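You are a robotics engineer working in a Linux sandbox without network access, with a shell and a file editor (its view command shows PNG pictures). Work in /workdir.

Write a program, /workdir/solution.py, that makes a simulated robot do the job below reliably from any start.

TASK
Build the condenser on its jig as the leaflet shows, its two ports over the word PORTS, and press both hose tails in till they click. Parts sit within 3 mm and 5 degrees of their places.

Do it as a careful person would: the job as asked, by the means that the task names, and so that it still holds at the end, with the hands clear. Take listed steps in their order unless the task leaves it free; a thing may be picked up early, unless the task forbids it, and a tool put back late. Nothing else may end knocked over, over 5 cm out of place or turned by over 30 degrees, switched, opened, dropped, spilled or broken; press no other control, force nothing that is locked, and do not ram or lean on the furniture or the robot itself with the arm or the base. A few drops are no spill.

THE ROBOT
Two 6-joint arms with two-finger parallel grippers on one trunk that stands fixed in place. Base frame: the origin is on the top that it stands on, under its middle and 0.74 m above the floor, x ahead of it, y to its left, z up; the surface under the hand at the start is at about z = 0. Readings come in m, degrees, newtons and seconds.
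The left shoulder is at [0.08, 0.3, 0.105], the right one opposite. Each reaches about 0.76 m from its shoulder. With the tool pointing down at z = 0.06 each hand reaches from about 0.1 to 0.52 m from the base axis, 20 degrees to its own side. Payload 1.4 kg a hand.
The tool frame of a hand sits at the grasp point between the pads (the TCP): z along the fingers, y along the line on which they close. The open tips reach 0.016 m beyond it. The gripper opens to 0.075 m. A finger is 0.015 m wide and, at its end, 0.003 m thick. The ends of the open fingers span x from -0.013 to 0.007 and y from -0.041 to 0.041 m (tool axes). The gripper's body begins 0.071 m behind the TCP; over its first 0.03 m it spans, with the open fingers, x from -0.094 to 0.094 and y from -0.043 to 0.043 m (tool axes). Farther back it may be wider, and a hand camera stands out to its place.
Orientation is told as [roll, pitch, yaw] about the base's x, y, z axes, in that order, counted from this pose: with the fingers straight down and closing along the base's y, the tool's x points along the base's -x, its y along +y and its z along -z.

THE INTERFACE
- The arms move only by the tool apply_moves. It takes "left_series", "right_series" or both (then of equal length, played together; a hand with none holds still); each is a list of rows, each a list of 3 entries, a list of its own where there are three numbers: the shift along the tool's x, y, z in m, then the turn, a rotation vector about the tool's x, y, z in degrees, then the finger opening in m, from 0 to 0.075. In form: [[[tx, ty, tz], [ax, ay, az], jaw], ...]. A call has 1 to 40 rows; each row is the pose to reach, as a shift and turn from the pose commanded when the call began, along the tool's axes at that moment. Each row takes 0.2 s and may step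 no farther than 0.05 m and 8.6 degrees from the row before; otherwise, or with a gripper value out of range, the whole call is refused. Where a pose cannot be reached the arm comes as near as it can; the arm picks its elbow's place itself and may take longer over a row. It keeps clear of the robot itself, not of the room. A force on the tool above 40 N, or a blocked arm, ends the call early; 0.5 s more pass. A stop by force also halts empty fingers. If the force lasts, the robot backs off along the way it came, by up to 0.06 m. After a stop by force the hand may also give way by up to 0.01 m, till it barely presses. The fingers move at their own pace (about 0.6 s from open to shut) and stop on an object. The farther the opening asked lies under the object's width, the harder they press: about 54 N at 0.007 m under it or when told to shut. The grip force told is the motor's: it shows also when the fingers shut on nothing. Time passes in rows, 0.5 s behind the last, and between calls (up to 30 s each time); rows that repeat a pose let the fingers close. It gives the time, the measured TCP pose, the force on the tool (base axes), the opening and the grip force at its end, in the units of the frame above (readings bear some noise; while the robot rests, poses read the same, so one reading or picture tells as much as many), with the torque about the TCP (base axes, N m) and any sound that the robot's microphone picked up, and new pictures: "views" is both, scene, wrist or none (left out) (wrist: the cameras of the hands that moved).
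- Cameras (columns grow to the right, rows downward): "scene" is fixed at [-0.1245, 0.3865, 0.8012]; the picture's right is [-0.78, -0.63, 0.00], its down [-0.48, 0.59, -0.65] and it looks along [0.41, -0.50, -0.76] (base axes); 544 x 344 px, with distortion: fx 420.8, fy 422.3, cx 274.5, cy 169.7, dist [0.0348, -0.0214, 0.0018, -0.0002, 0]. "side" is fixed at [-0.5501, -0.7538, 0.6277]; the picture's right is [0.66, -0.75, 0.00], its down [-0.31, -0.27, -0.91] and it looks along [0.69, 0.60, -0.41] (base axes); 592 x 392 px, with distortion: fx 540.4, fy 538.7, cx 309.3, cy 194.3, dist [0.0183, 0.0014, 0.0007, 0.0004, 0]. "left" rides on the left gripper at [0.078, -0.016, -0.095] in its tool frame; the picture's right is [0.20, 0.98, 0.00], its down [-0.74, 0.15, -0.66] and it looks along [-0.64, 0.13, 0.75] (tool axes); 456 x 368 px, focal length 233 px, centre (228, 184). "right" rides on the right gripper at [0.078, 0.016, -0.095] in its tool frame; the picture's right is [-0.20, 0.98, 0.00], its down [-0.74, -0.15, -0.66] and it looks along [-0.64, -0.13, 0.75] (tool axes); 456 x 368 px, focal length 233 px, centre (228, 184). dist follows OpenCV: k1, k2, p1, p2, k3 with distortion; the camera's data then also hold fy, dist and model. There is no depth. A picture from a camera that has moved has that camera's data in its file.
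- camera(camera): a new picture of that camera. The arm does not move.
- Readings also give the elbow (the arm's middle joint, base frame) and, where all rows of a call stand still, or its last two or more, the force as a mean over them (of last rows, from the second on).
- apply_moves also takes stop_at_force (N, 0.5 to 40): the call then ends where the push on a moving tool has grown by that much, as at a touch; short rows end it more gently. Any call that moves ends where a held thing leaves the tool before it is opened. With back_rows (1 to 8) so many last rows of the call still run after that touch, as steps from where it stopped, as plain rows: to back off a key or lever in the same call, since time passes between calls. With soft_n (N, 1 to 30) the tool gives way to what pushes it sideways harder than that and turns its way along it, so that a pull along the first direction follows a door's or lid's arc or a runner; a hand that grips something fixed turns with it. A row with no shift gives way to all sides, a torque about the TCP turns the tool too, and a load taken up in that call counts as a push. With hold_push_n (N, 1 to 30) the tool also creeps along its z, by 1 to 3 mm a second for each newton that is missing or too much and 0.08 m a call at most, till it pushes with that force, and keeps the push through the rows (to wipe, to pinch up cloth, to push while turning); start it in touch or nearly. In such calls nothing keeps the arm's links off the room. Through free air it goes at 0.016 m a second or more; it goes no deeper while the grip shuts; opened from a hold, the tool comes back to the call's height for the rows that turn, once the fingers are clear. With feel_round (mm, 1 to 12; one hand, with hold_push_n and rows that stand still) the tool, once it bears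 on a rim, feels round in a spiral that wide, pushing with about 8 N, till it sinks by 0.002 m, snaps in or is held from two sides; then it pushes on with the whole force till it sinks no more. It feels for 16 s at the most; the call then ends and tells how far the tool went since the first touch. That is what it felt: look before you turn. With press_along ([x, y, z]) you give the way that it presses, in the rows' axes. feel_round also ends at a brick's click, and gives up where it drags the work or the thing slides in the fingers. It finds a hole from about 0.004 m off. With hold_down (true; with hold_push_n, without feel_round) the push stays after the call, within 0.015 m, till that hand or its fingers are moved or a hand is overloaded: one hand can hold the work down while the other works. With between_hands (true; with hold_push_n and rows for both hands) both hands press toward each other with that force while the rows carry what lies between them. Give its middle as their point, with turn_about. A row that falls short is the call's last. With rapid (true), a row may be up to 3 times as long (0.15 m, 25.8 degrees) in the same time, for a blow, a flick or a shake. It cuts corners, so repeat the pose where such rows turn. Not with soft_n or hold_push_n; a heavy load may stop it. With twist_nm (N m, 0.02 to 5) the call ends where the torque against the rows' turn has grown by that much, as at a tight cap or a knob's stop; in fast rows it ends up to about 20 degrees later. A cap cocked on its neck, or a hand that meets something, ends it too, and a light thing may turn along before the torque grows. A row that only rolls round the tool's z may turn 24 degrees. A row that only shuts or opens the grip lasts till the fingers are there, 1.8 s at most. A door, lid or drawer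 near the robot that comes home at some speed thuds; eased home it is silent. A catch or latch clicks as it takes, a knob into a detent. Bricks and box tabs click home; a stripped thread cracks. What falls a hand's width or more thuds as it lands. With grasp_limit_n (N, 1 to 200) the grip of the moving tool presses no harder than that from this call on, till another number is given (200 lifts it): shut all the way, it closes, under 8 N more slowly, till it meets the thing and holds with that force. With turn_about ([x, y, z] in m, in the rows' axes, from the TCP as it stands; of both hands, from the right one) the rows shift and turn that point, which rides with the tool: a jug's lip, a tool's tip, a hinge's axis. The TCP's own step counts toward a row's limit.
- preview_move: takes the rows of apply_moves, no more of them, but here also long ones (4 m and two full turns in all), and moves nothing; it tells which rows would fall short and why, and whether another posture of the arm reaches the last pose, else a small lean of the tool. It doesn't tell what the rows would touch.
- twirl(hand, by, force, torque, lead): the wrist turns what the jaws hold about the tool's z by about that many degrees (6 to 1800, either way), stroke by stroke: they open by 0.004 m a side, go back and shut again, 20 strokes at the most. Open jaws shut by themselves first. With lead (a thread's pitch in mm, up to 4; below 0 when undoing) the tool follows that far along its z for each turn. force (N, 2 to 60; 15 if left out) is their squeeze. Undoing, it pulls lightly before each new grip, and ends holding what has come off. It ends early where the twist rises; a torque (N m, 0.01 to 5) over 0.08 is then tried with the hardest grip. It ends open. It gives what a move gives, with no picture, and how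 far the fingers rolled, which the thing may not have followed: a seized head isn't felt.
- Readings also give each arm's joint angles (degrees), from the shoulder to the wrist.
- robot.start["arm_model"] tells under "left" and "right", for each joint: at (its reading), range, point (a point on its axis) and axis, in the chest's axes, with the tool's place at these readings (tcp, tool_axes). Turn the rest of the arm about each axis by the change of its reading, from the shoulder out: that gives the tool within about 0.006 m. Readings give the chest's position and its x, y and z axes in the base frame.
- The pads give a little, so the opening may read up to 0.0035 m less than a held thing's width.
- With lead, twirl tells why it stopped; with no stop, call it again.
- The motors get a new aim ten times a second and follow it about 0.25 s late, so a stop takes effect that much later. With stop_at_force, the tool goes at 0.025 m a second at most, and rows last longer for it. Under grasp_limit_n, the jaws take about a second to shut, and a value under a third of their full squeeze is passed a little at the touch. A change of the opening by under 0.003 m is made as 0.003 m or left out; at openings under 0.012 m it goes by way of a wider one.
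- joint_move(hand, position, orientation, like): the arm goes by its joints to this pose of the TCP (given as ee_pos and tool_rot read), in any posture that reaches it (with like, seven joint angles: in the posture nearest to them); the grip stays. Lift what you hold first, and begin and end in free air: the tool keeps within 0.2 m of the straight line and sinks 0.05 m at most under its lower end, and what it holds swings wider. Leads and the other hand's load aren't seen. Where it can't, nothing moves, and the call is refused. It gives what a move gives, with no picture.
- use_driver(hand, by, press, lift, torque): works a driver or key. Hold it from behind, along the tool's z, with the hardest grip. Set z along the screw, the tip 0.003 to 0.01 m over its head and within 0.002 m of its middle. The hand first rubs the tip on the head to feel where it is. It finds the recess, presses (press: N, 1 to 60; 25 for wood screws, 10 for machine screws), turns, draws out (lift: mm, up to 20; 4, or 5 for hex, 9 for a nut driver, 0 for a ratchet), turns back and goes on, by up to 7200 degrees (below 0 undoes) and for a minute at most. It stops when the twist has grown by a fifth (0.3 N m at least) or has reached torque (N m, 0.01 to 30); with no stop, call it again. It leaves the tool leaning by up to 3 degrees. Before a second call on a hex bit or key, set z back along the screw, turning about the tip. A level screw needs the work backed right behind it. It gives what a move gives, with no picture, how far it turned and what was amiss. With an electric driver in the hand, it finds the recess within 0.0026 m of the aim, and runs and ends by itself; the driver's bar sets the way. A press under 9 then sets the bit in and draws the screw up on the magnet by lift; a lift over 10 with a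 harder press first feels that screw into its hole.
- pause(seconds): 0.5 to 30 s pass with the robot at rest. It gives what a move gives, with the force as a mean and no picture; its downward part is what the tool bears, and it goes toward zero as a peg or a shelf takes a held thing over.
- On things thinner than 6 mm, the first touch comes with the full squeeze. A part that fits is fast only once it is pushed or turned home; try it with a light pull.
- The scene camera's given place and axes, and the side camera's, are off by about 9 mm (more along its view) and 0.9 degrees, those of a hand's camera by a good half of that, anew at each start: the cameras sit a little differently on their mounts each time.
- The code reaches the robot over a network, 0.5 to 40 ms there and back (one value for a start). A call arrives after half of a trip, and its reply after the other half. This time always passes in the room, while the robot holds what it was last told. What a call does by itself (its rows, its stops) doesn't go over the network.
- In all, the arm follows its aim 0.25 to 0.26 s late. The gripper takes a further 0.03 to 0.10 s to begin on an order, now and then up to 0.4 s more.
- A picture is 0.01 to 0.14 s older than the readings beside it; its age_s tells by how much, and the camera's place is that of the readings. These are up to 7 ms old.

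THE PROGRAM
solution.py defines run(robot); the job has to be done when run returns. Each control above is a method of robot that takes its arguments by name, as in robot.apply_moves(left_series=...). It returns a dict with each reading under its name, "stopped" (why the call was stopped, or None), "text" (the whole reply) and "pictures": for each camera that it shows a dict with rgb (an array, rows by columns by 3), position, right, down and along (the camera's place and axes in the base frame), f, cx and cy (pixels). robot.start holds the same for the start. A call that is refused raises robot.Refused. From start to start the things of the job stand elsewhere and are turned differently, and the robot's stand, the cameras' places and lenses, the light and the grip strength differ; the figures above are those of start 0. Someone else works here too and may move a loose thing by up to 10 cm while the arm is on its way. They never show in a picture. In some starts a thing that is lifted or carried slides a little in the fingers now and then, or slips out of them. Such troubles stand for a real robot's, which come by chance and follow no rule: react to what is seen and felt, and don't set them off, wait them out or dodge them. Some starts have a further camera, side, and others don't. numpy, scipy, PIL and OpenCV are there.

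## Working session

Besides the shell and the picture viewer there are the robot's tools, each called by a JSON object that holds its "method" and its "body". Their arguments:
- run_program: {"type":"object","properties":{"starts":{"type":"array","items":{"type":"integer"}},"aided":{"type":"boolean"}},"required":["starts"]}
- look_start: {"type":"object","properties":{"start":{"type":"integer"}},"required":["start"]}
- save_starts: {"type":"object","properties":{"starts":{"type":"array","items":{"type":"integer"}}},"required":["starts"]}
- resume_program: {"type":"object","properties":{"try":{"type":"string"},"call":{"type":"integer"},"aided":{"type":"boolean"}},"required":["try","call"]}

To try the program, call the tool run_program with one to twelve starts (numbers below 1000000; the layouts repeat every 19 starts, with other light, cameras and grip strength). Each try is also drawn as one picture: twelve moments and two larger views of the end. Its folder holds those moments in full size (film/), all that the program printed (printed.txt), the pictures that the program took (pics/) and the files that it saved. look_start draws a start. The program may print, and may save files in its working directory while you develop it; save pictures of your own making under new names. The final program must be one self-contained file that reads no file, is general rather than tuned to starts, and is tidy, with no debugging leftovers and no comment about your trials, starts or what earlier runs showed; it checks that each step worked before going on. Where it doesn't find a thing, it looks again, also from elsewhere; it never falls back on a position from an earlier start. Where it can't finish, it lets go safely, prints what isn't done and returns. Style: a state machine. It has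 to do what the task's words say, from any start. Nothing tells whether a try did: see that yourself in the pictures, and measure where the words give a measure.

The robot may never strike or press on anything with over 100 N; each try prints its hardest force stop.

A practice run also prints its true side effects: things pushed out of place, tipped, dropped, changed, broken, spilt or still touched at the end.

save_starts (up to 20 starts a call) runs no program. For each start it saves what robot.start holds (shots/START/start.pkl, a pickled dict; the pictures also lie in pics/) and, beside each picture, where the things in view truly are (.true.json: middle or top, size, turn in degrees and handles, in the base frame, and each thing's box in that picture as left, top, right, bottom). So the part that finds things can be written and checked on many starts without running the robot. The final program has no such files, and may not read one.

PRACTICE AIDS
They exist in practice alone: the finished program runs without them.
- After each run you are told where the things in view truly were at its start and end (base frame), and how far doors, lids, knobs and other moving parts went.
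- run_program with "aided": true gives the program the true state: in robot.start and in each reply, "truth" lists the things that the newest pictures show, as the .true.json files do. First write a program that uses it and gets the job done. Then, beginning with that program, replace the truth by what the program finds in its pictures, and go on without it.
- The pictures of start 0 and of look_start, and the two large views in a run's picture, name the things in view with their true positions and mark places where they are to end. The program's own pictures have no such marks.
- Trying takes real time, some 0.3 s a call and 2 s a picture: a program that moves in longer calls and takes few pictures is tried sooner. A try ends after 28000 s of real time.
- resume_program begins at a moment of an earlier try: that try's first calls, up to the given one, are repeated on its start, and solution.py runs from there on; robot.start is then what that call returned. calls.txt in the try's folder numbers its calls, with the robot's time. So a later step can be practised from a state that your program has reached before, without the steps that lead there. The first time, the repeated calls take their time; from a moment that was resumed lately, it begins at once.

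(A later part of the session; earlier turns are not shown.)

```bash
cd /workdir && cat src/p8_plan.py
```

```text
# -------------------------------------------------------- grasps and seats

AZIMUTHS = np.arange(0, 360, 10) * DEG
# Steps of azimuth after which a part looks the same.
PERIODS = {"tube": 1, "collar": 9, "jacket": 36, "cone": 1, "tail": 1}
BACK = mm(0, 25, 50)      # how far the hand stands back on its way to or from a grasp
LIFT = mm(20, 45)
HOVER = 17 * MM           # over a seat's entry
RELEASE = 10 * MM         # how much wider than a part the fingers open in its seat


class Grasp:
    """The tool's poses round a part's axis, in the part's frame, and the part's width there."""

    def __init__(self, width, height, lean, depth=0.0, cost=0.0):
        self.width, self.cost, self.name = width * MM, cost, "ends"
        self.opening = min(self.width + 24 * MM, OPEN)
        self.tools = pose(height * MM * EZ) @ spin(AZIMUTHS) @ lean @ pose(-depth * MM * EZ)


def leaning(width, height, tilt, depth=0.0, cost=0.0):
    grasp = Grasp(width, height, pointing(0, tilt * DEG), depth, cost)
    grasp.name = height, tilt
    return grasp


def shallow(width, height, tilt, past, cost=0.0):
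    """A grasp of a thin part that lies: the fingertips go only so far past its axis."""
    depth = 16 - (past - 4.5 * abs(np.cos(tilt * DEG))) / abs(np.sin(tilt * DEG))
    return leaning(width, height, tilt, depth, cost)


GRASPS = {
    "tube": [leaning(16, 110, tilt, cost=abs(abs(tilt) - 25) / 20) for tilt in (15, 25, 35, 45, 55, -25, -45)]
    + [shallow(16, 108, tilt, 5, 3) for tilt in (50, 58, 66, -48, -56)]
    + [shallow(16, height, tilt, 5, 4) for height in (60, 95) for tilt in (75, 90, 110)],
    "collar": [leaning(58, height, tilt, cost=abs(tilt + 32) / 40)
               for height, tilt in ((23, -38), (22, -33), (20, -26), (20, 0), (20, 20), (20, 35))]
    + [leaning(58, 22, tilt, depth, 2) for tilt, depth in ((-45, 5), (-52, 5), (55, 0), (65, 0))]
    + [leaning(58, 15.5, 90, cost=3)],
    "jacket": [leaning(54, height, tilt, cost=abs(tilt - 40) / 30 + (height - 80) / 50)
               for height in (80, 94) for tilt in (20, 30, 40, 50, 60)]
    + [leaning(54, height, tilt, cost=2) for height, tilt in ((94, -45), (94, -60), (94, 75), (53, 60), (53, 75), (53, 90))],
    "cone": [leaning(24, 64, tilt, cost=abs(abs(tilt) - 30) / 30) for tilt in (10, 20, 30, 40, 50, -30, -45)]
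    + [shallow(24, 59, tilt, 8, 2) for tilt in (-50, -65, -80, 60, 75, 85, 105)]
    + [leaning(54, 11, tilt, cost=3) for tilt in (90, 115, 145, -145)],
    "tail": [shallow(width, height, tilt, 6.5, (width < 20) * 1.0) for width, height in ((22, 7), (12, 25))
             for tilt in (-48, -55, -65, -78, -90, -105, -120, 55, 65, 78, 90, 105)]
    + [Grasp(47, 12, pointing(0, 90 * DEG, roll * DEG), 9.5, 2) for roll in (-90, 90)],
}


class Seat:
    """Where a part belongs.  It comes in along its own -z: it is clear of everything above
    the entry's height and may catch on a rim at each gate's.  Where the hand has no room,
    it is let go from one of the falls."""

    def __init__(self, name, kind, frame, entry, gates, falls=(0,), host=None):
        self.name, self.kind, self.plan, self.host = name, kind, frame, host
        self.entry, self.gates, self.falls = entry * MM, mm(*gates), mm(*falls)
        self.body = None      # the part, once it is in
        self.clicked = False

    @property
    def frame(self):
        """A seat on the part of another seat, its host, moves with that part."""
        if self.host and self.host.body:
            return self.host.body.frame @ inverse(self.host.plan) @ self.plan
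        return self.plan

    def above(self, heights):
        return self.frame @ pose(np.multiply.outer(heights, EZ))

    def height(self, frame):
        return (frame[:3, 3] - self.frame[:3, 3]) @ self.frame[:3, 2]

    def engages(self, frame):
        """Whether a part at this frame is on its way in."""
        local = inverse(self.frame) @ frame
        return np.hypot(*local[:2, 3]) < 8 * MM and local[2, 2] > 0.96 and local[2, 3] < self.entry + 2 * MM

    def holds(self, frame):
        """Whether a part at this frame is home.  A hose tail is so once it has clicked."""
        return self.engages(frame) and (self.clicked if self.host else self.height(frame) < 4 * MM)

    def nearest(self, frame, height):
        """The pose at a height over the seat that is turned most like a frame."""
        local = self.frame[:3, :3].T @ frame[:3, :3]
        angle = np.arctan2(local[1, 0] - local[0, 1], local[0, 0] + local[1, 1])
        period = PERIODS[self.kind]
        return self.above(height) @ spin(angle - (period > 1) * wrap(angle, period * AZIMUTHS[1]))


def seats_on(jig):
    """The leaflet's steps, in their order."""
    def at(x, y, z):
        return jig.frame @ pose((x, y, z * MM))

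    jacket = Seat("the jacket", "jacket", at(0, 0, 29), 113, [113, 14])
    return ([Seat("a tube", "tube", at(x, y, 22), 60, [60], range(0, 31, 6)) for x, y in PINS]
            + [Seat("the lower collar", "collar", at(0, 0, 12), 130, [116], range(0, 31, 6)), jacket]
            + [Seat(f"the {name} hose tail", "tail", jacket.plan @ port @ pose(47 * MM * EZ), 11.3, [11.3], host=jacket)
               for name, port in zip(("lower", "upper"), PORTS)]
            + [Seat("the upper collar", "collar", at(0, 0, 121), 21, [14, 7]),
               Seat("the cone", "cone", at(0, 0, 138), 14, [14])])


def strain(room, arm, tools, opening, ignore=()):
    """How tight each row of poses is for an arm, in reach and in room; infinite where it won't do."""
    q = arm.solve(tools)
    slack = arm.chain.slack(q).min(1)
    able = slack > 2 * DEG
    cost = np.full(len(tools), np.inf)
    if able.any():
        found = room.clearances(arm, q[able].reshape(-1, 6), opening, ignore=ignore)
        found = found.reshape(able.sum(), tools.shape[1], -1).min(1)
        tight = np.exp((3 * MM - np.maximum(found, 0)) / (4 * MM)).sum(1) + np.exp((4 - slack[able] / DEG) / 4)
        cost[able] = np.where(found.min(1) > 2 * MM, tight, np.inf)
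    return cost


def backed(tools, distances=BACK):
    return tools[..., None, :, :] @ pose(np.multiply.outer(-distances, EZ))


def lifted(tools):
    return pose(np.outer(LIFT, EZ)) @ tools[:, None]


def taking(room, arm, body, frame, grasp):
    """The cost of taking a body, as it stands in a frame, with a grasp from each azimuth."""
    tools = frame @ grasp.tools
    cost = np.full(len(tools), np.inf)
    able = carry(tools, arm.shape(grasp.opening)[1])[..., 2].min(1) > 2 * MM
    if able.any():
        cost[able] = strain(room, arm, backed(tools[able]), grasp.opening)
        able = np.isfinite(cost)
    if able.any():
        cost[able] += 0.3 * strain(room, arm, tools[able, None], grasp.width + 8 * MM)
        cost[able] += 0.3 * strain(room, arm, lifted(tools[able]), grasp.width, [body])
    return cost


def placing(room, arm, seat, tools, width, ignore):
    """The cost of seating a part that is held in these ways, and from what height it is let go."""
    heights = np.linspace(seat.falls[-1], seat.entry + HOVER, 5)[1:]
    way_in = strain(room, arm, seat.above(heights) @ tools[:, None], width + RELEASE, ignore)
    costs = np.full((len(seat.falls), len(tools)), np.inf)
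    able = np.isfinite(way_in)
    for k, fall in reversed(list(enumerate(seat.falls))):
        if able.any():
            lowest = seat.above(fall) @ tools[able, None]
            costs[k, able] = strain(room, arm, lowest, width + RELEASE, ignore) + fall / (15 * MM)
            able = np.isfinite(costs[k])
    return 0.5 * way_in + costs.min(0), seat.falls[::-1][costs[::-1].argmin(0)]


class Way:
    """An arm and a grasp that bring a body into a seat, or else only pick it up."""

    def __init__(self, cost, arm, body, flip, grasp, tool, seat, direct):
        self.cost, self.arm, self.body, self.flip, self.grasp, self.tool = cost, arm, body, flip, grasp, tool
        self.seat, self.direct = seat, direct
        self.fall, self.correction, self.tries = 0.0, np.eye(4), 0


def ways(room, bodies, seat, direct=True):
    """The best way with each arm and grasp for each of these bodies, the easiest first."""
    found, period = [], PERIODS[seat.kind]
    flips = [np.eye(4)] + [FLIPS[seat.kind]] if seat.kind in FLIPS else [np.eye(4)]
    for arm, grasp in itertools.product(room.arms, GRASPS[seat.kind]):
        places = placing(room, arm, seat, grasp.tools, grasp.width, bodies)[0] if direct else 0 * AZIMUTHS
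        places = np.resize(places.reshape(-1, period).min(0), len(AZIMUTHS))
        for body, flip in itertools.product(bodies, flips) if np.isfinite(places).any() else ():
            costs = grasp.cost + taking(room, arm, body, body.frame @ flip, grasp) + places
            found.append(Way(costs.min(), arm, body, flip, grasp, grasp.tools[costs.argmin()], seat, direct))
    return sorted((way for way in found if way.cost < np.inf), key=lambda way: way.cost)


def resting_places(room, arm, slope, fall):
    """Some free places on the table for the part that an arm holds, the easiest first.

    It is to rest there at a slope, and be let go from a fall."""
    chance, own, count = room.chance, arm.load.at(np.eye(4)), 6000
    rolls = chance.choice(ROLLS.get(own.kind, range(360)), count) * DEG
    frames = spin(chance.uniform(0, 2 * np.pi, count)) @ spin(slope * DEG, EY) @ spin(rolls)
    frames[:, :2, 3] = chance.uniform((0.1, -0.45), (0.44, 0.4), (count, 2))
    frames[:, 2, 3] = -(frames[:, 2, :3] @ own.skin().T).min(1)
    tools = shifted(frames, fall * EZ) @ inverse(arm.load.frame)
    able = np.flatnonzero((arm.chain.slack(arm.solve(tools)) > 5 * DEG) & (np.abs(tools[:, 2, 1]) < 0.3))[:600]
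    if len(able):
        able = able[gaps(room.pole + room.feet + room.things, carry(frames[able], own.skin())).min(1) > 30 * MM][:150]
    costs = strain(room, arm, np.concatenate([backed(tools[able]), lifted(tools[able])], 1), arm.width + RELEASE)
    return [own.at(frames[able[k]]) for k in np.argsort(costs)[:16] if costs[k] < np.inf]


def lookouts(room, arm, points, mate, blockers, liking):
    """Joint angles from which an arm's camera sees some points well, the best first.

    The other arm will stand at the q's in mate; liking rates the lines of sight."""
    middle = points.mean(0)
    q, eyes = vantages(arm, middle, (0.14, 0.19, 0.25, 0.32))
    q, eyes = np.r_[q, [arm.q]], np.r_[eyes, [arm.tool @ arm.mount]]
    sight = middle - eyes[:, :3, 3]
    local = carry(inverse(eyes), points)
    x, y = np.moveaxis(local[..., :2] / np.maximum(local[..., 2:], 1 * MM), -1, 0)
    framed = (np.abs(x) < 0.85) & (np.abs(y) < 0.68) & (y < 1.6 * np.abs(x) - 0.2)
    cost = (np.linalg.norm(sight, axis=1) / 0.15 - liking(unit(sight)) + 6 * (1 - framed.mean(1))
            + np.maximum(q[:, 2] - 135 * DEG, 0) * 3 + 0.5 * travel(q, arm.q))
    cost[-1] -= 0.3
    found = []
    for batch in np.array_split(np.argsort(cost), len(cost) // 60 + 1):
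        while found and found[0][0] < cost[batch[0]]:
            yield q[heapq.heappop(found)[1]]
        for k, clear in zip(batch, room.clearances(arm, q[batch], 0.0, mate=mate)):
            if clear.min() > MARGIN - 5 * MM:
                rays = points - eyes[k, :3, 3]
                reach = np.min([body.hit(eyes[k, :3, 3], unit(rays)) for body in blockers], axis=0)
                hidden = np.mean(reach < np.linalg.norm(rays, axis=1) - 2 * MM)
                tight = 0.4 * np.exp(2 - clear.min() / (10 * MM)) + 3 * max(CRUISE - clear[0], 0)
                heapq.heappush(found, (cost[k] + 4 * hidden + tight, k))
    yield from (q[k] for _, k in sorted(found))
```

```bash
cd /workdir && cat src/p9_job.py
```

```text
# ----------------------------------------------------------------- the job

# Postures in which a hand stays over all that may stand on the table, and sees it from all sides.
SURVEY = np.array([
    [46, 28, 47, 73, 76, -57], [23, 14, 88, 82, 134, -103], [39, -3, 112, 14, 84, -97],
    [-7, -50, 128, 60, 67, -95], [-30, -30, 115, 81, 84, -104], [-40, -13, 102, 83, 71, -85],
    [-33, -14, 110, 82, 114, -85], [-18, 17, 63, 81, 78, -73], [49, -47, 116, 75, 79, 3],
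    [30, -15, 127, 10, 136, 102], [97, -47, 118, 80, 108, 105], [29, 31, 44, 82, 45, 111]]) * DEG
# Where the leaflet may stand, till it is found.
FAR_SIDE = Body("far side", [Block([(x, y, z) for x, z in ((0.42, 0), (0.5, 0.28), (0.8, 0.28), (0.8, 0))
                                    for y in (-0.5, 0.3)])])
JITTER = np.array([3, 1, 1, 1, 3, 4]) * DEG
PATIENCE = 10      # troubles or picks for one part
DETOUR = 8         # what it costs to put a part down and take it anew


def note(*words):
    pass


class Job:
    """The state machine.  Each state is a method that returns the next one."""

    def __init__(self, robot):
        self.arms = [Arm(robot, side) for side in ("right", "left")]
        self.arms[0].other, self.arms[1].other = self.arms[1], self.arms[0]
        self.room = Room(self.arms)
        self.room.things = [FAR_SIDE]
        self.jig, self.seats, self.way, self.views, self.surveys = None, [], None, None, 0
        self.setbacks = Counter()      # since the last part went in

    def step(self, state):
        try:
            return state()
        except (Trouble, ValueError, LookupError) as trouble:
            note("** trouble:", trouble, *([] if isinstance(trouble, Trouble) else [__import__("traceback").format_exc()[-900:]]))
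            self.setbacks["troubles"] += 1
            return self.recover if self.setbacks["troubles"] <= PATIENCE + 3 else None

    # What is known.

    @property
    def seated(self):
        return [seat.body for seat in self.seats if seat.body]

    @property
    def next_seat(self):
        return next((seat for seat in self.seats if not seat.body), None)

    def loose(self, kind):
        return [thing for thing in self.room.things if thing.kind == kind and thing not in self.seated]

    def held(self):
        return self.way.correction @ self.way.arm.tool @ self.way.arm.load.frame

    def height(self):
        return self.way.seat.height(self.held())

    def miss(self):
        """How the held part is shifted and turned from its place, in the seat's axes."""
        back = inverse(self.way.seat.frame)
        return offset(back @ self.held(), back @ self.way.seat.nearest(self.held(), 0.0))

    def tool_for(self, frames):
        """The tool's poses that bring the held part to these frames."""
        return inverse(self.way.correction) @ frames @ inverse(self.way.arm.load.frame)

    # Finding things.

    def park(self, arm):
        try:
            self.room.go(arm, PARK)
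        except NoWay:
            self.room.go(arm.other, PARK)
            self.room.go(arm, PARK)

    def wake(self):
        for arm in self.arms:
            arm.sweep(arm.q - 12 * DEG * np.eye(6)[1])
            arm.jaw = 0.0
            arm.sweep(PARK)
        return self.survey

    def survey(self):
        """Takes pictures of the table from all round; when it is done again, from other places."""
        room, self.views, self.way = self.room, [], None
        room.cruise = HIGH_CRUISE
        for arm in self.arms:
            arm.jaw = 0.0
            self.park(arm)
        for arm in self.arms:
            for posture in SURVEY + room.chance.normal(size=SURVEY.shape) * JITTER * min(self.surveys, 2):
                q = posture - np.outer(np.arange(0, 0.7, 0.1), posture * np.eye(6)[0])
                found = room.clearances(arm, q, 0.0, mate=arm.other.q)
                q = q[(arm.chain.slack(q) > 2 * DEG) & (found.min(1) > 14 * MM) & (found[:, 0] > 0.14)]
                if len(q):
                    with contextlib.suppress(NoWay):
                        room.go(arm, q[0])
                        self.views.append(arm.look())
            self.park(arm)
        self.surveys += 1
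        return self.study

    def study(self):
        """Finds what is not yet built in; the first time, it also calibrates the arms."""
        room, views = self.room, self.views
        if self.seats:
            rig, known = Strays(views, 0.5), [self.jig] + self.seated
            adjust(rig)
        else:
            rig, known = Calibration(self.arms, views), []
        stock = Inventory(views, known, room.pole + room.feet, self.next_seat)
        for kind in ("jig", "leaflet"):
            if stock.lacks(kind):
                raise Trouble(f"the {kind} is not found")
        loose = [thing for thing in stock.found if thing.kind not in ("leaflet", "peg")]
        for reach in (8, 4):
            fit = Fit(rig, {thing: freedom([2 * MM, 2 * MM, 0], [0, 0, 2 * DEG]) for thing in loose}, known, stock.things)
            fit.sight(reach)
            fit.refine([4, 3, 2, 2, 1.5, 1, 1, 1, 0.7, 0.7, 0.5, 0.5][-reach - 4:])
        note("found", [(thing.kind, round(fit.support(thing)[0], 2)) for thing in loose])
        room.things, room.cruise, self.views = stock.things, CRUISE, None
        pinpoint(self.loose("leaflet")[0], views, room.things)
        self.jig = self.loose("jig")[0]
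        self.seats = self.seats or seats_on(self.jig)
        return self.choose

    # Taking a part.

    def choose(self):
        """Picks the part, the arm and the grasp for the leaflet's next step."""
        seat = self.next_seat
        if seat is None:
            return self.finish
        bodies = self.loose(seat.kind)
        bodies = [body for body in bodies if seat.engages(body.frame)] or bodies
        if not bodies:
            raise Trouble(f"{seat.name} is not found")
        if seat.holds(bodies[0].frame):
            seat.body, bodies[0].frame = bodies[0], seat.nearest(bodies[0].frame, 0.0)
            self.setbacks.clear()
            return self.choose
        self.setbacks["picks"] += 1
        if self.setbacks["picks"] > PATIENCE:
            return self.finish

        def effort(way):
            return way.cost + self.setbacks[way.arm] + self.setbacks[way.arm, way.grasp] + DETOUR * (not way.direct)

        found = ways(self.room, bodies, seat)
        if min(map(effort, found), default=np.inf) > DETOUR + 2:
            found += ways(self.room, bodies, seat, direct=False)
        if not found:
            raise Trouble(f"there is no way to take {seat.name}")
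        way = self.way = min(found, key=effort)
        way.body.frame = way.body.frame @ way.flip
        note(seat.name, way.arm.side, way.grasp.name, round(way.cost, 1), way.direct)
        return self.reach

    def spot(self, shift, reach):
        """Measures the part that is to be taken anew; returns where the tool has to be."""
        way, found = self.way, []
        view, body = way.arm.look(), way.body
        before = body.frame
        scene = [thing for thing in self.room.things if thing is not body]
        loose = freedom([shift, shift, 2 * MM], [0.3 * DEG, 0.3 * DEG, shift / 0.06])
        for angle in SPINS.get(body.kind, [0]):
            seen = body.at(body.frame @ spin(angle * DEG))
            fit = Fit(Steady([view]), {seen: loose}, scene=scene).run(reach)
            found.append((fit.score(seen) - 0.04 * bool(angle), fit.support(seen), seen, angle))
        _, (share, count), seen, angle = best_of(found)
        note("  seen", np.round([share, count], 2), offset(seen.frame, before) / np.repeat([MM, DEG], 3))
        if share < 0.27 and count > 20:
            raise Trouble(f"the {body.kind} is not where it was")
        body.frame, way.tool = seen.frame, spin(-angle * DEG) @ way.tool
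        return body.frame @ way.tool

    def reach(self):
        way, room = self.way, self.room
        arm, opening = way.arm, way.grasp.opening
        self.park(arm.other)
        if room.clearances(arm, arm.q[None], opening).min() < MARGIN:
            self.park(arm)
        arm.jaw = opening
        before = backed(way.body.frame @ way.tool)[-1]
        above = shifted(before, 45 * MM * EZ)
        if np.isfinite(strain(room, arm, above[None, None], opening)[0]):
            room.go(arm, arm.solve(above))
            before = backed(self.spot(4 * MM, 12))[-1]
        room.go(arm, arm.solve(before))
        tool = self.spot(3 * MM, 14)
        arm.settle(backed(tool, mm(40))[0], 2 * MM)
        arm.settle(tool, 1.5 * MM)
        tool = self.spot(1.5 * MM, 8)
        if np.linalg.norm(offset(tool, arm.tool)[:3]) > 1.5 * MM:
            arm.settle(tool, 1.5 * MM)
        return self.take

    def take(self):
        way = self.way
        arm, body = way.arm, way.body
        arm.grip(0)
        note("  width", arm.width / MM)
        if abs(arm.width - way.grasp.width + 1.5 * MM) > 4 * MM:
            arm.grip(way.grasp.opening)
            raise Trouble(f"the {body.kind} is not in the fingers")
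        arm.load = body.at(inverse(arm.tool) @ body.frame)
        arm.load.frame[1, 3] -= (inverse(arm.tool) @ body.frame @ way.tool)[1, 3]
        self.room.things.remove(body)
        if way.seat.engages(body.frame):
            return self.insert
        arm.glide(shifted(arm.tool, LIFT[-1] * EZ), 0.008)
        return self.bring if way.direct else self.put_down

    def check_grip(self, view, afresh=False):
        """Sees how the part sits in the fingers; tells whether it has moved there."""
        arm = self.way.arm
        score, load = find_in_fingers(view, arm.load, self.room.things)
        change = offset(load.frame, arm.load.frame)
        at_pads = about(change[:, None], -arm.load.frame[:3, 3])[:3]
        moved = np.linalg.norm(at_pads) > 4 * MM or np.linalg.norm(change[3:]) > 6 * DEG
        note("  grip", score, change / np.repeat([MM, DEG], 3), "MOVED" * bool(moved))
        if score < 0.15:
            raise Trouble(f"the {load.kind} is not seen in the fingers")
        if moved or afresh:
            arm.load = load
        return moved

    # Putting it aside.

    def put_down(self):
        """Sets the held part on the table, where it can be taken in a better way."""
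        way, room = self.way, self.room
        arm, way.direct = way.arm, False
        self.check_grip(arm.look(), afresh=True)
        options = []
        for slope, fall in itertools.product(SLOPES[way.body.kind], mm(0, 8)):
            places = resting_places(room, arm, slope, fall)
            options += [(np.inf, body, fall) for body in places[:1]]
            options += [(onward.cost, onward.body, fall) for onward in ways(room, places, way.seat)[:1]]
            if any(cost < DETOUR for cost, _, _ in options):
                break
        if not options:
            raise Trouble(f"there is no room to put the {way.body.kind} down")
        cost, body, fall = min(options, key=lambda option: option[0])
        note("  put down", body.place, body.frame[:3, 2], cost, fall)
        room.go(arm, arm.solve(shifted(body.frame @ inverse(arm.load.frame), (LIFT[-1] + fall) * EZ)))
        self.check_grip(arm.look())
        tool = shifted(body.frame @ inverse(arm.load.frame), fall * EZ)
        arm.settle(shifted(tool, 8 * MM * EZ), 2 * MM)
        arm.glide(tool, 2 * MM)
        self.let_go(body.at(shifted(arm.tool @ arm.load.frame, -fall * EZ)))
        return self.choose if way.tries < 2 else self.survey

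    def let_go(self, body):
        arm = self.way.arm
        arm.load = None
        arm.grip(arm.width + RELEASE)
        self.room.things.append(body)
        self.room.withdraw(arm)

    # Building it in.

    def bring(self):
        """Carries the held part over its seat, and stops short to see that it is still held as before."""
        way, room = self.way, self.room
        arm, seat, way.correction = way.arm, way.seat, np.eye(4)
        self.check_grip(arm.look(), afresh=True)
        tools = spin(AZIMUTHS[::PERIODS[seat.kind]]) @ inverse(arm.load.frame)
        costs = placing(room, arm, seat, tools, arm.width, [])[0]
        if costs.min() == np.inf:
            return self.put_down
        note("  place", round(costs.min(), 1))
        hover = seat.above(seat.entry + HOVER) @ tools[costs.argmin()]
        stops = shifted(hover, np.outer(mm(30, 15, 0), EZ))
        room.go(arm, arm.solve(stops[np.isfinite(strain(room, arm, stops[:, None], arm.width)).argmax()]))
        if self.check_grip(arm.look()):
            raise Trouble(f"{seat.name} has slid in the fingers")
        arm.glide(hover)
        return self.insert

    def watch(self, high, low):
        """Brings the free hand's camera to where it sees the part's leading end between two
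        heights over its seat, from the side and across the working camera's line of sight."""
        arm, seat = self.way.arm, self.way.seat
        axis, skin = seat.frame[:3, 2], part(seat.kind).skin()
        points = carry(seat.above(np.array([high, low])), skin[skin[:, 2] < skin[:, 2].min() + 25 * MM][::5])
        points = np.concatenate(points)
        tools = arm.tool[None]
        if arm.load:
            tools = self.tool_for(seat.nearest(self.held(), np.array([low, high, self.way.fall, seat.entry + HOVER])))
        own = unit(np.cross(axis, carry(tools[0], arm.mount[:3, 3]) - points.mean(0)))
        blockers = [arm.hand().at(tools[0])] + [thing for thing in self.room.things
                                                if thing not in self.seated + [self.jig, self.way.body]]
        mate = np.r_[arm.solve(tools), [arm.q]]
        arm.other.jaw = 0.0
        found = lookouts(self.room, arm.other, points, mate[np.isfinite(mate).all(1)], blockers,
                         lambda sight: 1.5 * np.abs(sight @ own) - 1.5 * np.abs(sight @ axis))
        for q in itertools.islice(found, 0, 18, 3):
            with contextlib.suppress(NoWay):
                return self.room.go(arm.other, q)
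        raise NoWay("the seat cannot be watched")

    def sight(self, shift=1 * MM, tilt=1.5 * DEG):
        """Measures the held part against its seat with both cameras."""
        way, scene, marks = self.way, self.room.things, [self.jig] + self.seated
        arm, host = way.arm, way.seat.host
        views = [arm.look(), arm.other.look()]
        if self.check_grip(views[0]):
            shift, tilt = 2 * MM, 3 * DEG
        steady(views, marks, scene + [arm.load.at(views[0].tool @ arm.load.frame)])
        held = arm.load.at(views[0].tool @ arm.load.frame)
        loose = {held: in_fingers(views[0].tool, held, shift, tilt)}
        if host:
            loose[host.body] = freedom(0.3 * MM, [0.3 * DEG, 0.3 * DEG, 2 * DEG])
        fit = Fit(Strays(views), loose, [body for body in marks if body not in loose], scene, {held: views[0]}).run(14)
        before, arm.load = arm.load, held.at(inverse(views[0].tool) @ held.frame)
        note("  held", [np.round(fit.support(held, view), 2) for view in views],
             [np.round(fit.support(body)[0], 2) for body in marks],
             offset(arm.load.frame, before.frame) / np.repeat([MM, DEG], 3),
             offset(host.body.frame, host.plan) / np.repeat([MM, DEG], 3) if host else "")
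        if np.linalg.norm(offset(held.frame, arm.tool @ arm.load.frame)[:3]) > 20 * MM:
            raise Trouble(f"{way.seat.name} is not seen well against its seat")
        way.correction = held.frame @ inverse(arm.tool @ arm.load.frame)
        note("  miss", self.miss() / np.repeat([MM, DEG], 3))

    def line_up(self, height):
        """Brings the held part to a height over its seat, till both cameras see it there."""
        way = self.way
        for _ in range(4):
            way.arm.settle(self.tool_for(way.seat.nearest(self.held(), height)))
            before = self.held()
            self.sight()
            change = offset(self.held(), before)
            if np.linalg.norm(change[:3]) < 1 * MM and np.linalg.norm(change[3:]) < 1 * DEG:
                break

    def stir(self, heights, radii, twist=0.0):
        """Lowers the held part through some heights while it circles, so that it finds its way in."""
        way = self.way
        phase = np.arange(len(heights)) * 2 * np.pi / 7.3 + self.room.chance.uniform(0, 2 * np.pi)
        circles = pose(np.c_[radii * np.cos(phase), radii * np.sin(phase), heights])
        frames = way.seat.nearest(self.held(), 0.0) @ circles @ spin(twist * radii / radii.max() * np.sin(0.62 * phase))
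        way.arm.follow(self.tool_for(frames))
        note("  stir", heights[-1] / MM, radii.max() / MM, "->", self.miss() / np.repeat([MM, DEG], 3), way.arm.force)

    def thread(self, gate):
        """Gets the held part past a rim."""
        twist = (1 < PERIODS[self.way.seat.kind] < 36) * 1 * DEG / MM
        for radius in mm(1, 2.5, 3, 3.5, 4.5):
            self.line_up(gate + 4 * MM)
            rows = np.arange(20 if radius < 2 * MM else 40)
            share = rows / rows[-1]
            self.stir(gate + np.interp(share, [0, 0.15, 0.7, 1], mm(3, -1, -4, -7)),
                      np.interp(share, [0, 0.15, 0.7, 1], [0, 0.2 * radius, radius, 0]), twist * radius)
            if self.height() < gate - 3.5 * MM:
                return
        raise Trouble(f"{self.way.seat.name} does not go in")

    def lower(self, height):
        """Lowers the held part along what guides it, a little at a time."""
        for _ in range(20):
            before = self.height()
            if before < height + 1.5 * MM:
                return True
            self.stir(np.linspace(before, max(before - 12 * MM, height - 1 * MM), 9)[1:], mm(0.6, 1, 1, 1, 1, 1, 0.6, 0))
            if self.height() > before - 1 * MM:
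                return False

    def insert(self):
        way = self.way
        arm, seat = way.arm, way.seat
        grip = inverse(seat.frame) @ seat.nearest(self.held(), 0.0) @ inverse(arm.load.frame)
        way.fall = placing(self.room, arm, seat, grip[None], arm.width, [])[1][0]
        note("  fall", way.fall / MM)
        self.watch(self.height(), max(min(self.height(), seat.gates[0]) - 10 * MM, 0))
        self.sight(2 * MM, 3 * DEG)
        if self.height() > seat.entry:
            self.line_up(seat.entry + 8 * MM)
        for gate in seat.gates:
            if self.height() > gate + 12 * MM:
                self.lower(gate + 6 * MM)
                self.watch(gate + 6 * MM, gate - 10 * MM)
            if self.height() > gate - 3.5 * MM:
                self.thread(gate)
        if seat.host:
            return self.press
        if not self.lower(way.fall):
            self.sight()
            if not self.lower(way.fall) and self.height() > max(seat.gates[-1] - 20 * MM, 3 * MM):
                raise Trouble(f"{seat.name} does not go down")
        return self.release

    def planned(self):
        """The held part's pose in its seat, with the seat where it ought to be."""
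        seat = self.way.seat
        return seat.plan @ inverse(seat.frame) @ seat.nearest(self.held(), 0.0)

    def press(self):
        """Presses a hose tail straight in, harder and harder, till it clicks."""
        arm, seat = self.way.arm, self.way.seat
        arm.clicked = False
        self.lower(1 * MM)
        tool = self.tool_for(self.planned())
        for force in np.arange(6, 39, 3):
            played = arm.push(tool, -force * seat.plan[:3, 2], seat.plan[:3, 3])
            note("  push", force, arm.force, self.miss() / np.repeat([MM, DEG], 3), arm.clicked)
            seat.clicked = arm.clicked
            if seat.clicked or not played:
                break
        arm.push(tool, np.zeros(3), seat.plan[:3, 3])
        if not seat.clicked:
            raise Trouble(f"{seat.name} does not click")
        return self.straighten

    def straighten(self):
        """Turns the jacket by its hose tail till the ports are right over their word."""
        arm, seat = self.way.arm, self.way.seat
        across = np.cross(EZ, seat.plan[:3, 2])
        for _ in range(5):
            self.sight()
            aside = (self.held()[:3, 3] - seat.plan[:3, 3]) @ across
            note("  aside", aside / MM)
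            if abs(aside) < 0.6 * MM:
                break
            centre = pose(seat.host.plan[:3, 3])
            arm.glide(centre @ spin(-aside / (47 * MM)) @ inverse(centre) @ arm.tool, 1 * MM)
        return self.release

    def release(self):
        way = self.way
        way.fall = max(self.height(), 0)
        way.body.frame = way.seat.nearest(self.held(), 0.0)
        self.let_go(way.body)
        return self.verify

    def verify(self):
        """Looks whether the part that was let go has gone home."""
        way, scene = self.way, self.room.things
        arm, seat, body = way.arm, way.seat, way.body
        self.watch(way.fall, 0.0)
        views = [arm.look(), arm.other.look()]
        steady(views, [self.jig] + self.seated, scene)
        score, seen = find_in_seat(seat, body.frame, way.fall, views, [thing for thing in scene if thing is not body])
        note("  seated", score, offset(seen.frame, body.frame) / np.repeat([MM, DEG], 3))
        if score < FOUND:
            raise Trouble(f"{seat.name} is not seen in its seat")
        body.frame = seat.nearest(body.frame, seat.height(seen.frame))
        return self.choose

    # When something has gone wrong, and at the end.

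    def recover(self):
        """A part that is still held is tried once more, and else set down.  Empty hands look anew."""
        way = self.way
        if way:
            self.setbacks.update([way.arm] + [(way.arm, way.grasp)] * 2)
        if way is None or way.arm.load is None:
            for arm in self.arms:
                self.room.withdraw(arm, rise=0.3)
            return self.survey if self.setbacks["troubles"] <= PATIENCE else self.finish
        way.tries += 1
        if way.seat.clicked:
            return self.release
        if way.tries > 4 or self.setbacks["troubles"] > PATIENCE:
            return self.shed
        if way.seat.engages(self.held()):
            heights = np.linspace(self.height(), way.seat.entry + HOVER, 30)[1:]
            way.arm.follow(self.tool_for(way.seat.nearest(self.held(), heights)))
        with contextlib.suppress(NoWay):
            self.room.go(way.arm.other, PARK)
        return self.bring if way.direct and way.tries == 1 else self.put_down

    def shed(self):
        """Lowers the held part straight down as far as there is room, and lets it go."""
        arm = self.way.arm
        tools = shifted(arm.tool, np.outer(np.arange(0, -0.3, -3 * MM), EZ))
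        q = arm.solve(tools)
        q = q[np.logical_and.accumulate(arm.chain.slack(q) > 1 * DEG)]
        if len(q):
            found = self.room.clearances(arm, q, arm.width, arm.load)
            free = np.logical_and.accumulate(np.all(found > np.minimum(found[0], 1 * MM) - 1 * MM, axis=1))
            with contextlib.suppress(Trouble):
                arm.glide(tools[free.sum() - 1], 3 * MM)
        if arm.load:
            self.let_go(arm.load.at(arm.tool @ arm.load.frame))
        return self.recover

    def finish(self):
        for arm in self.arms:
            self.park(arm)

    def report(self):
        undone = [seat.name for seat in self.seats if not seat.body]
        if not self.seats:
            print("Not done: nothing is built, since the things were not found.")
        elif undone:
            print("Not done, still to be built in:", ", ".join(undone))
        else:
            print("The condenser is built.")


def run(robot):
    job = Job(robot)
    state = job.wake
    while state:
        state = job.step(state)
    job.report()
```

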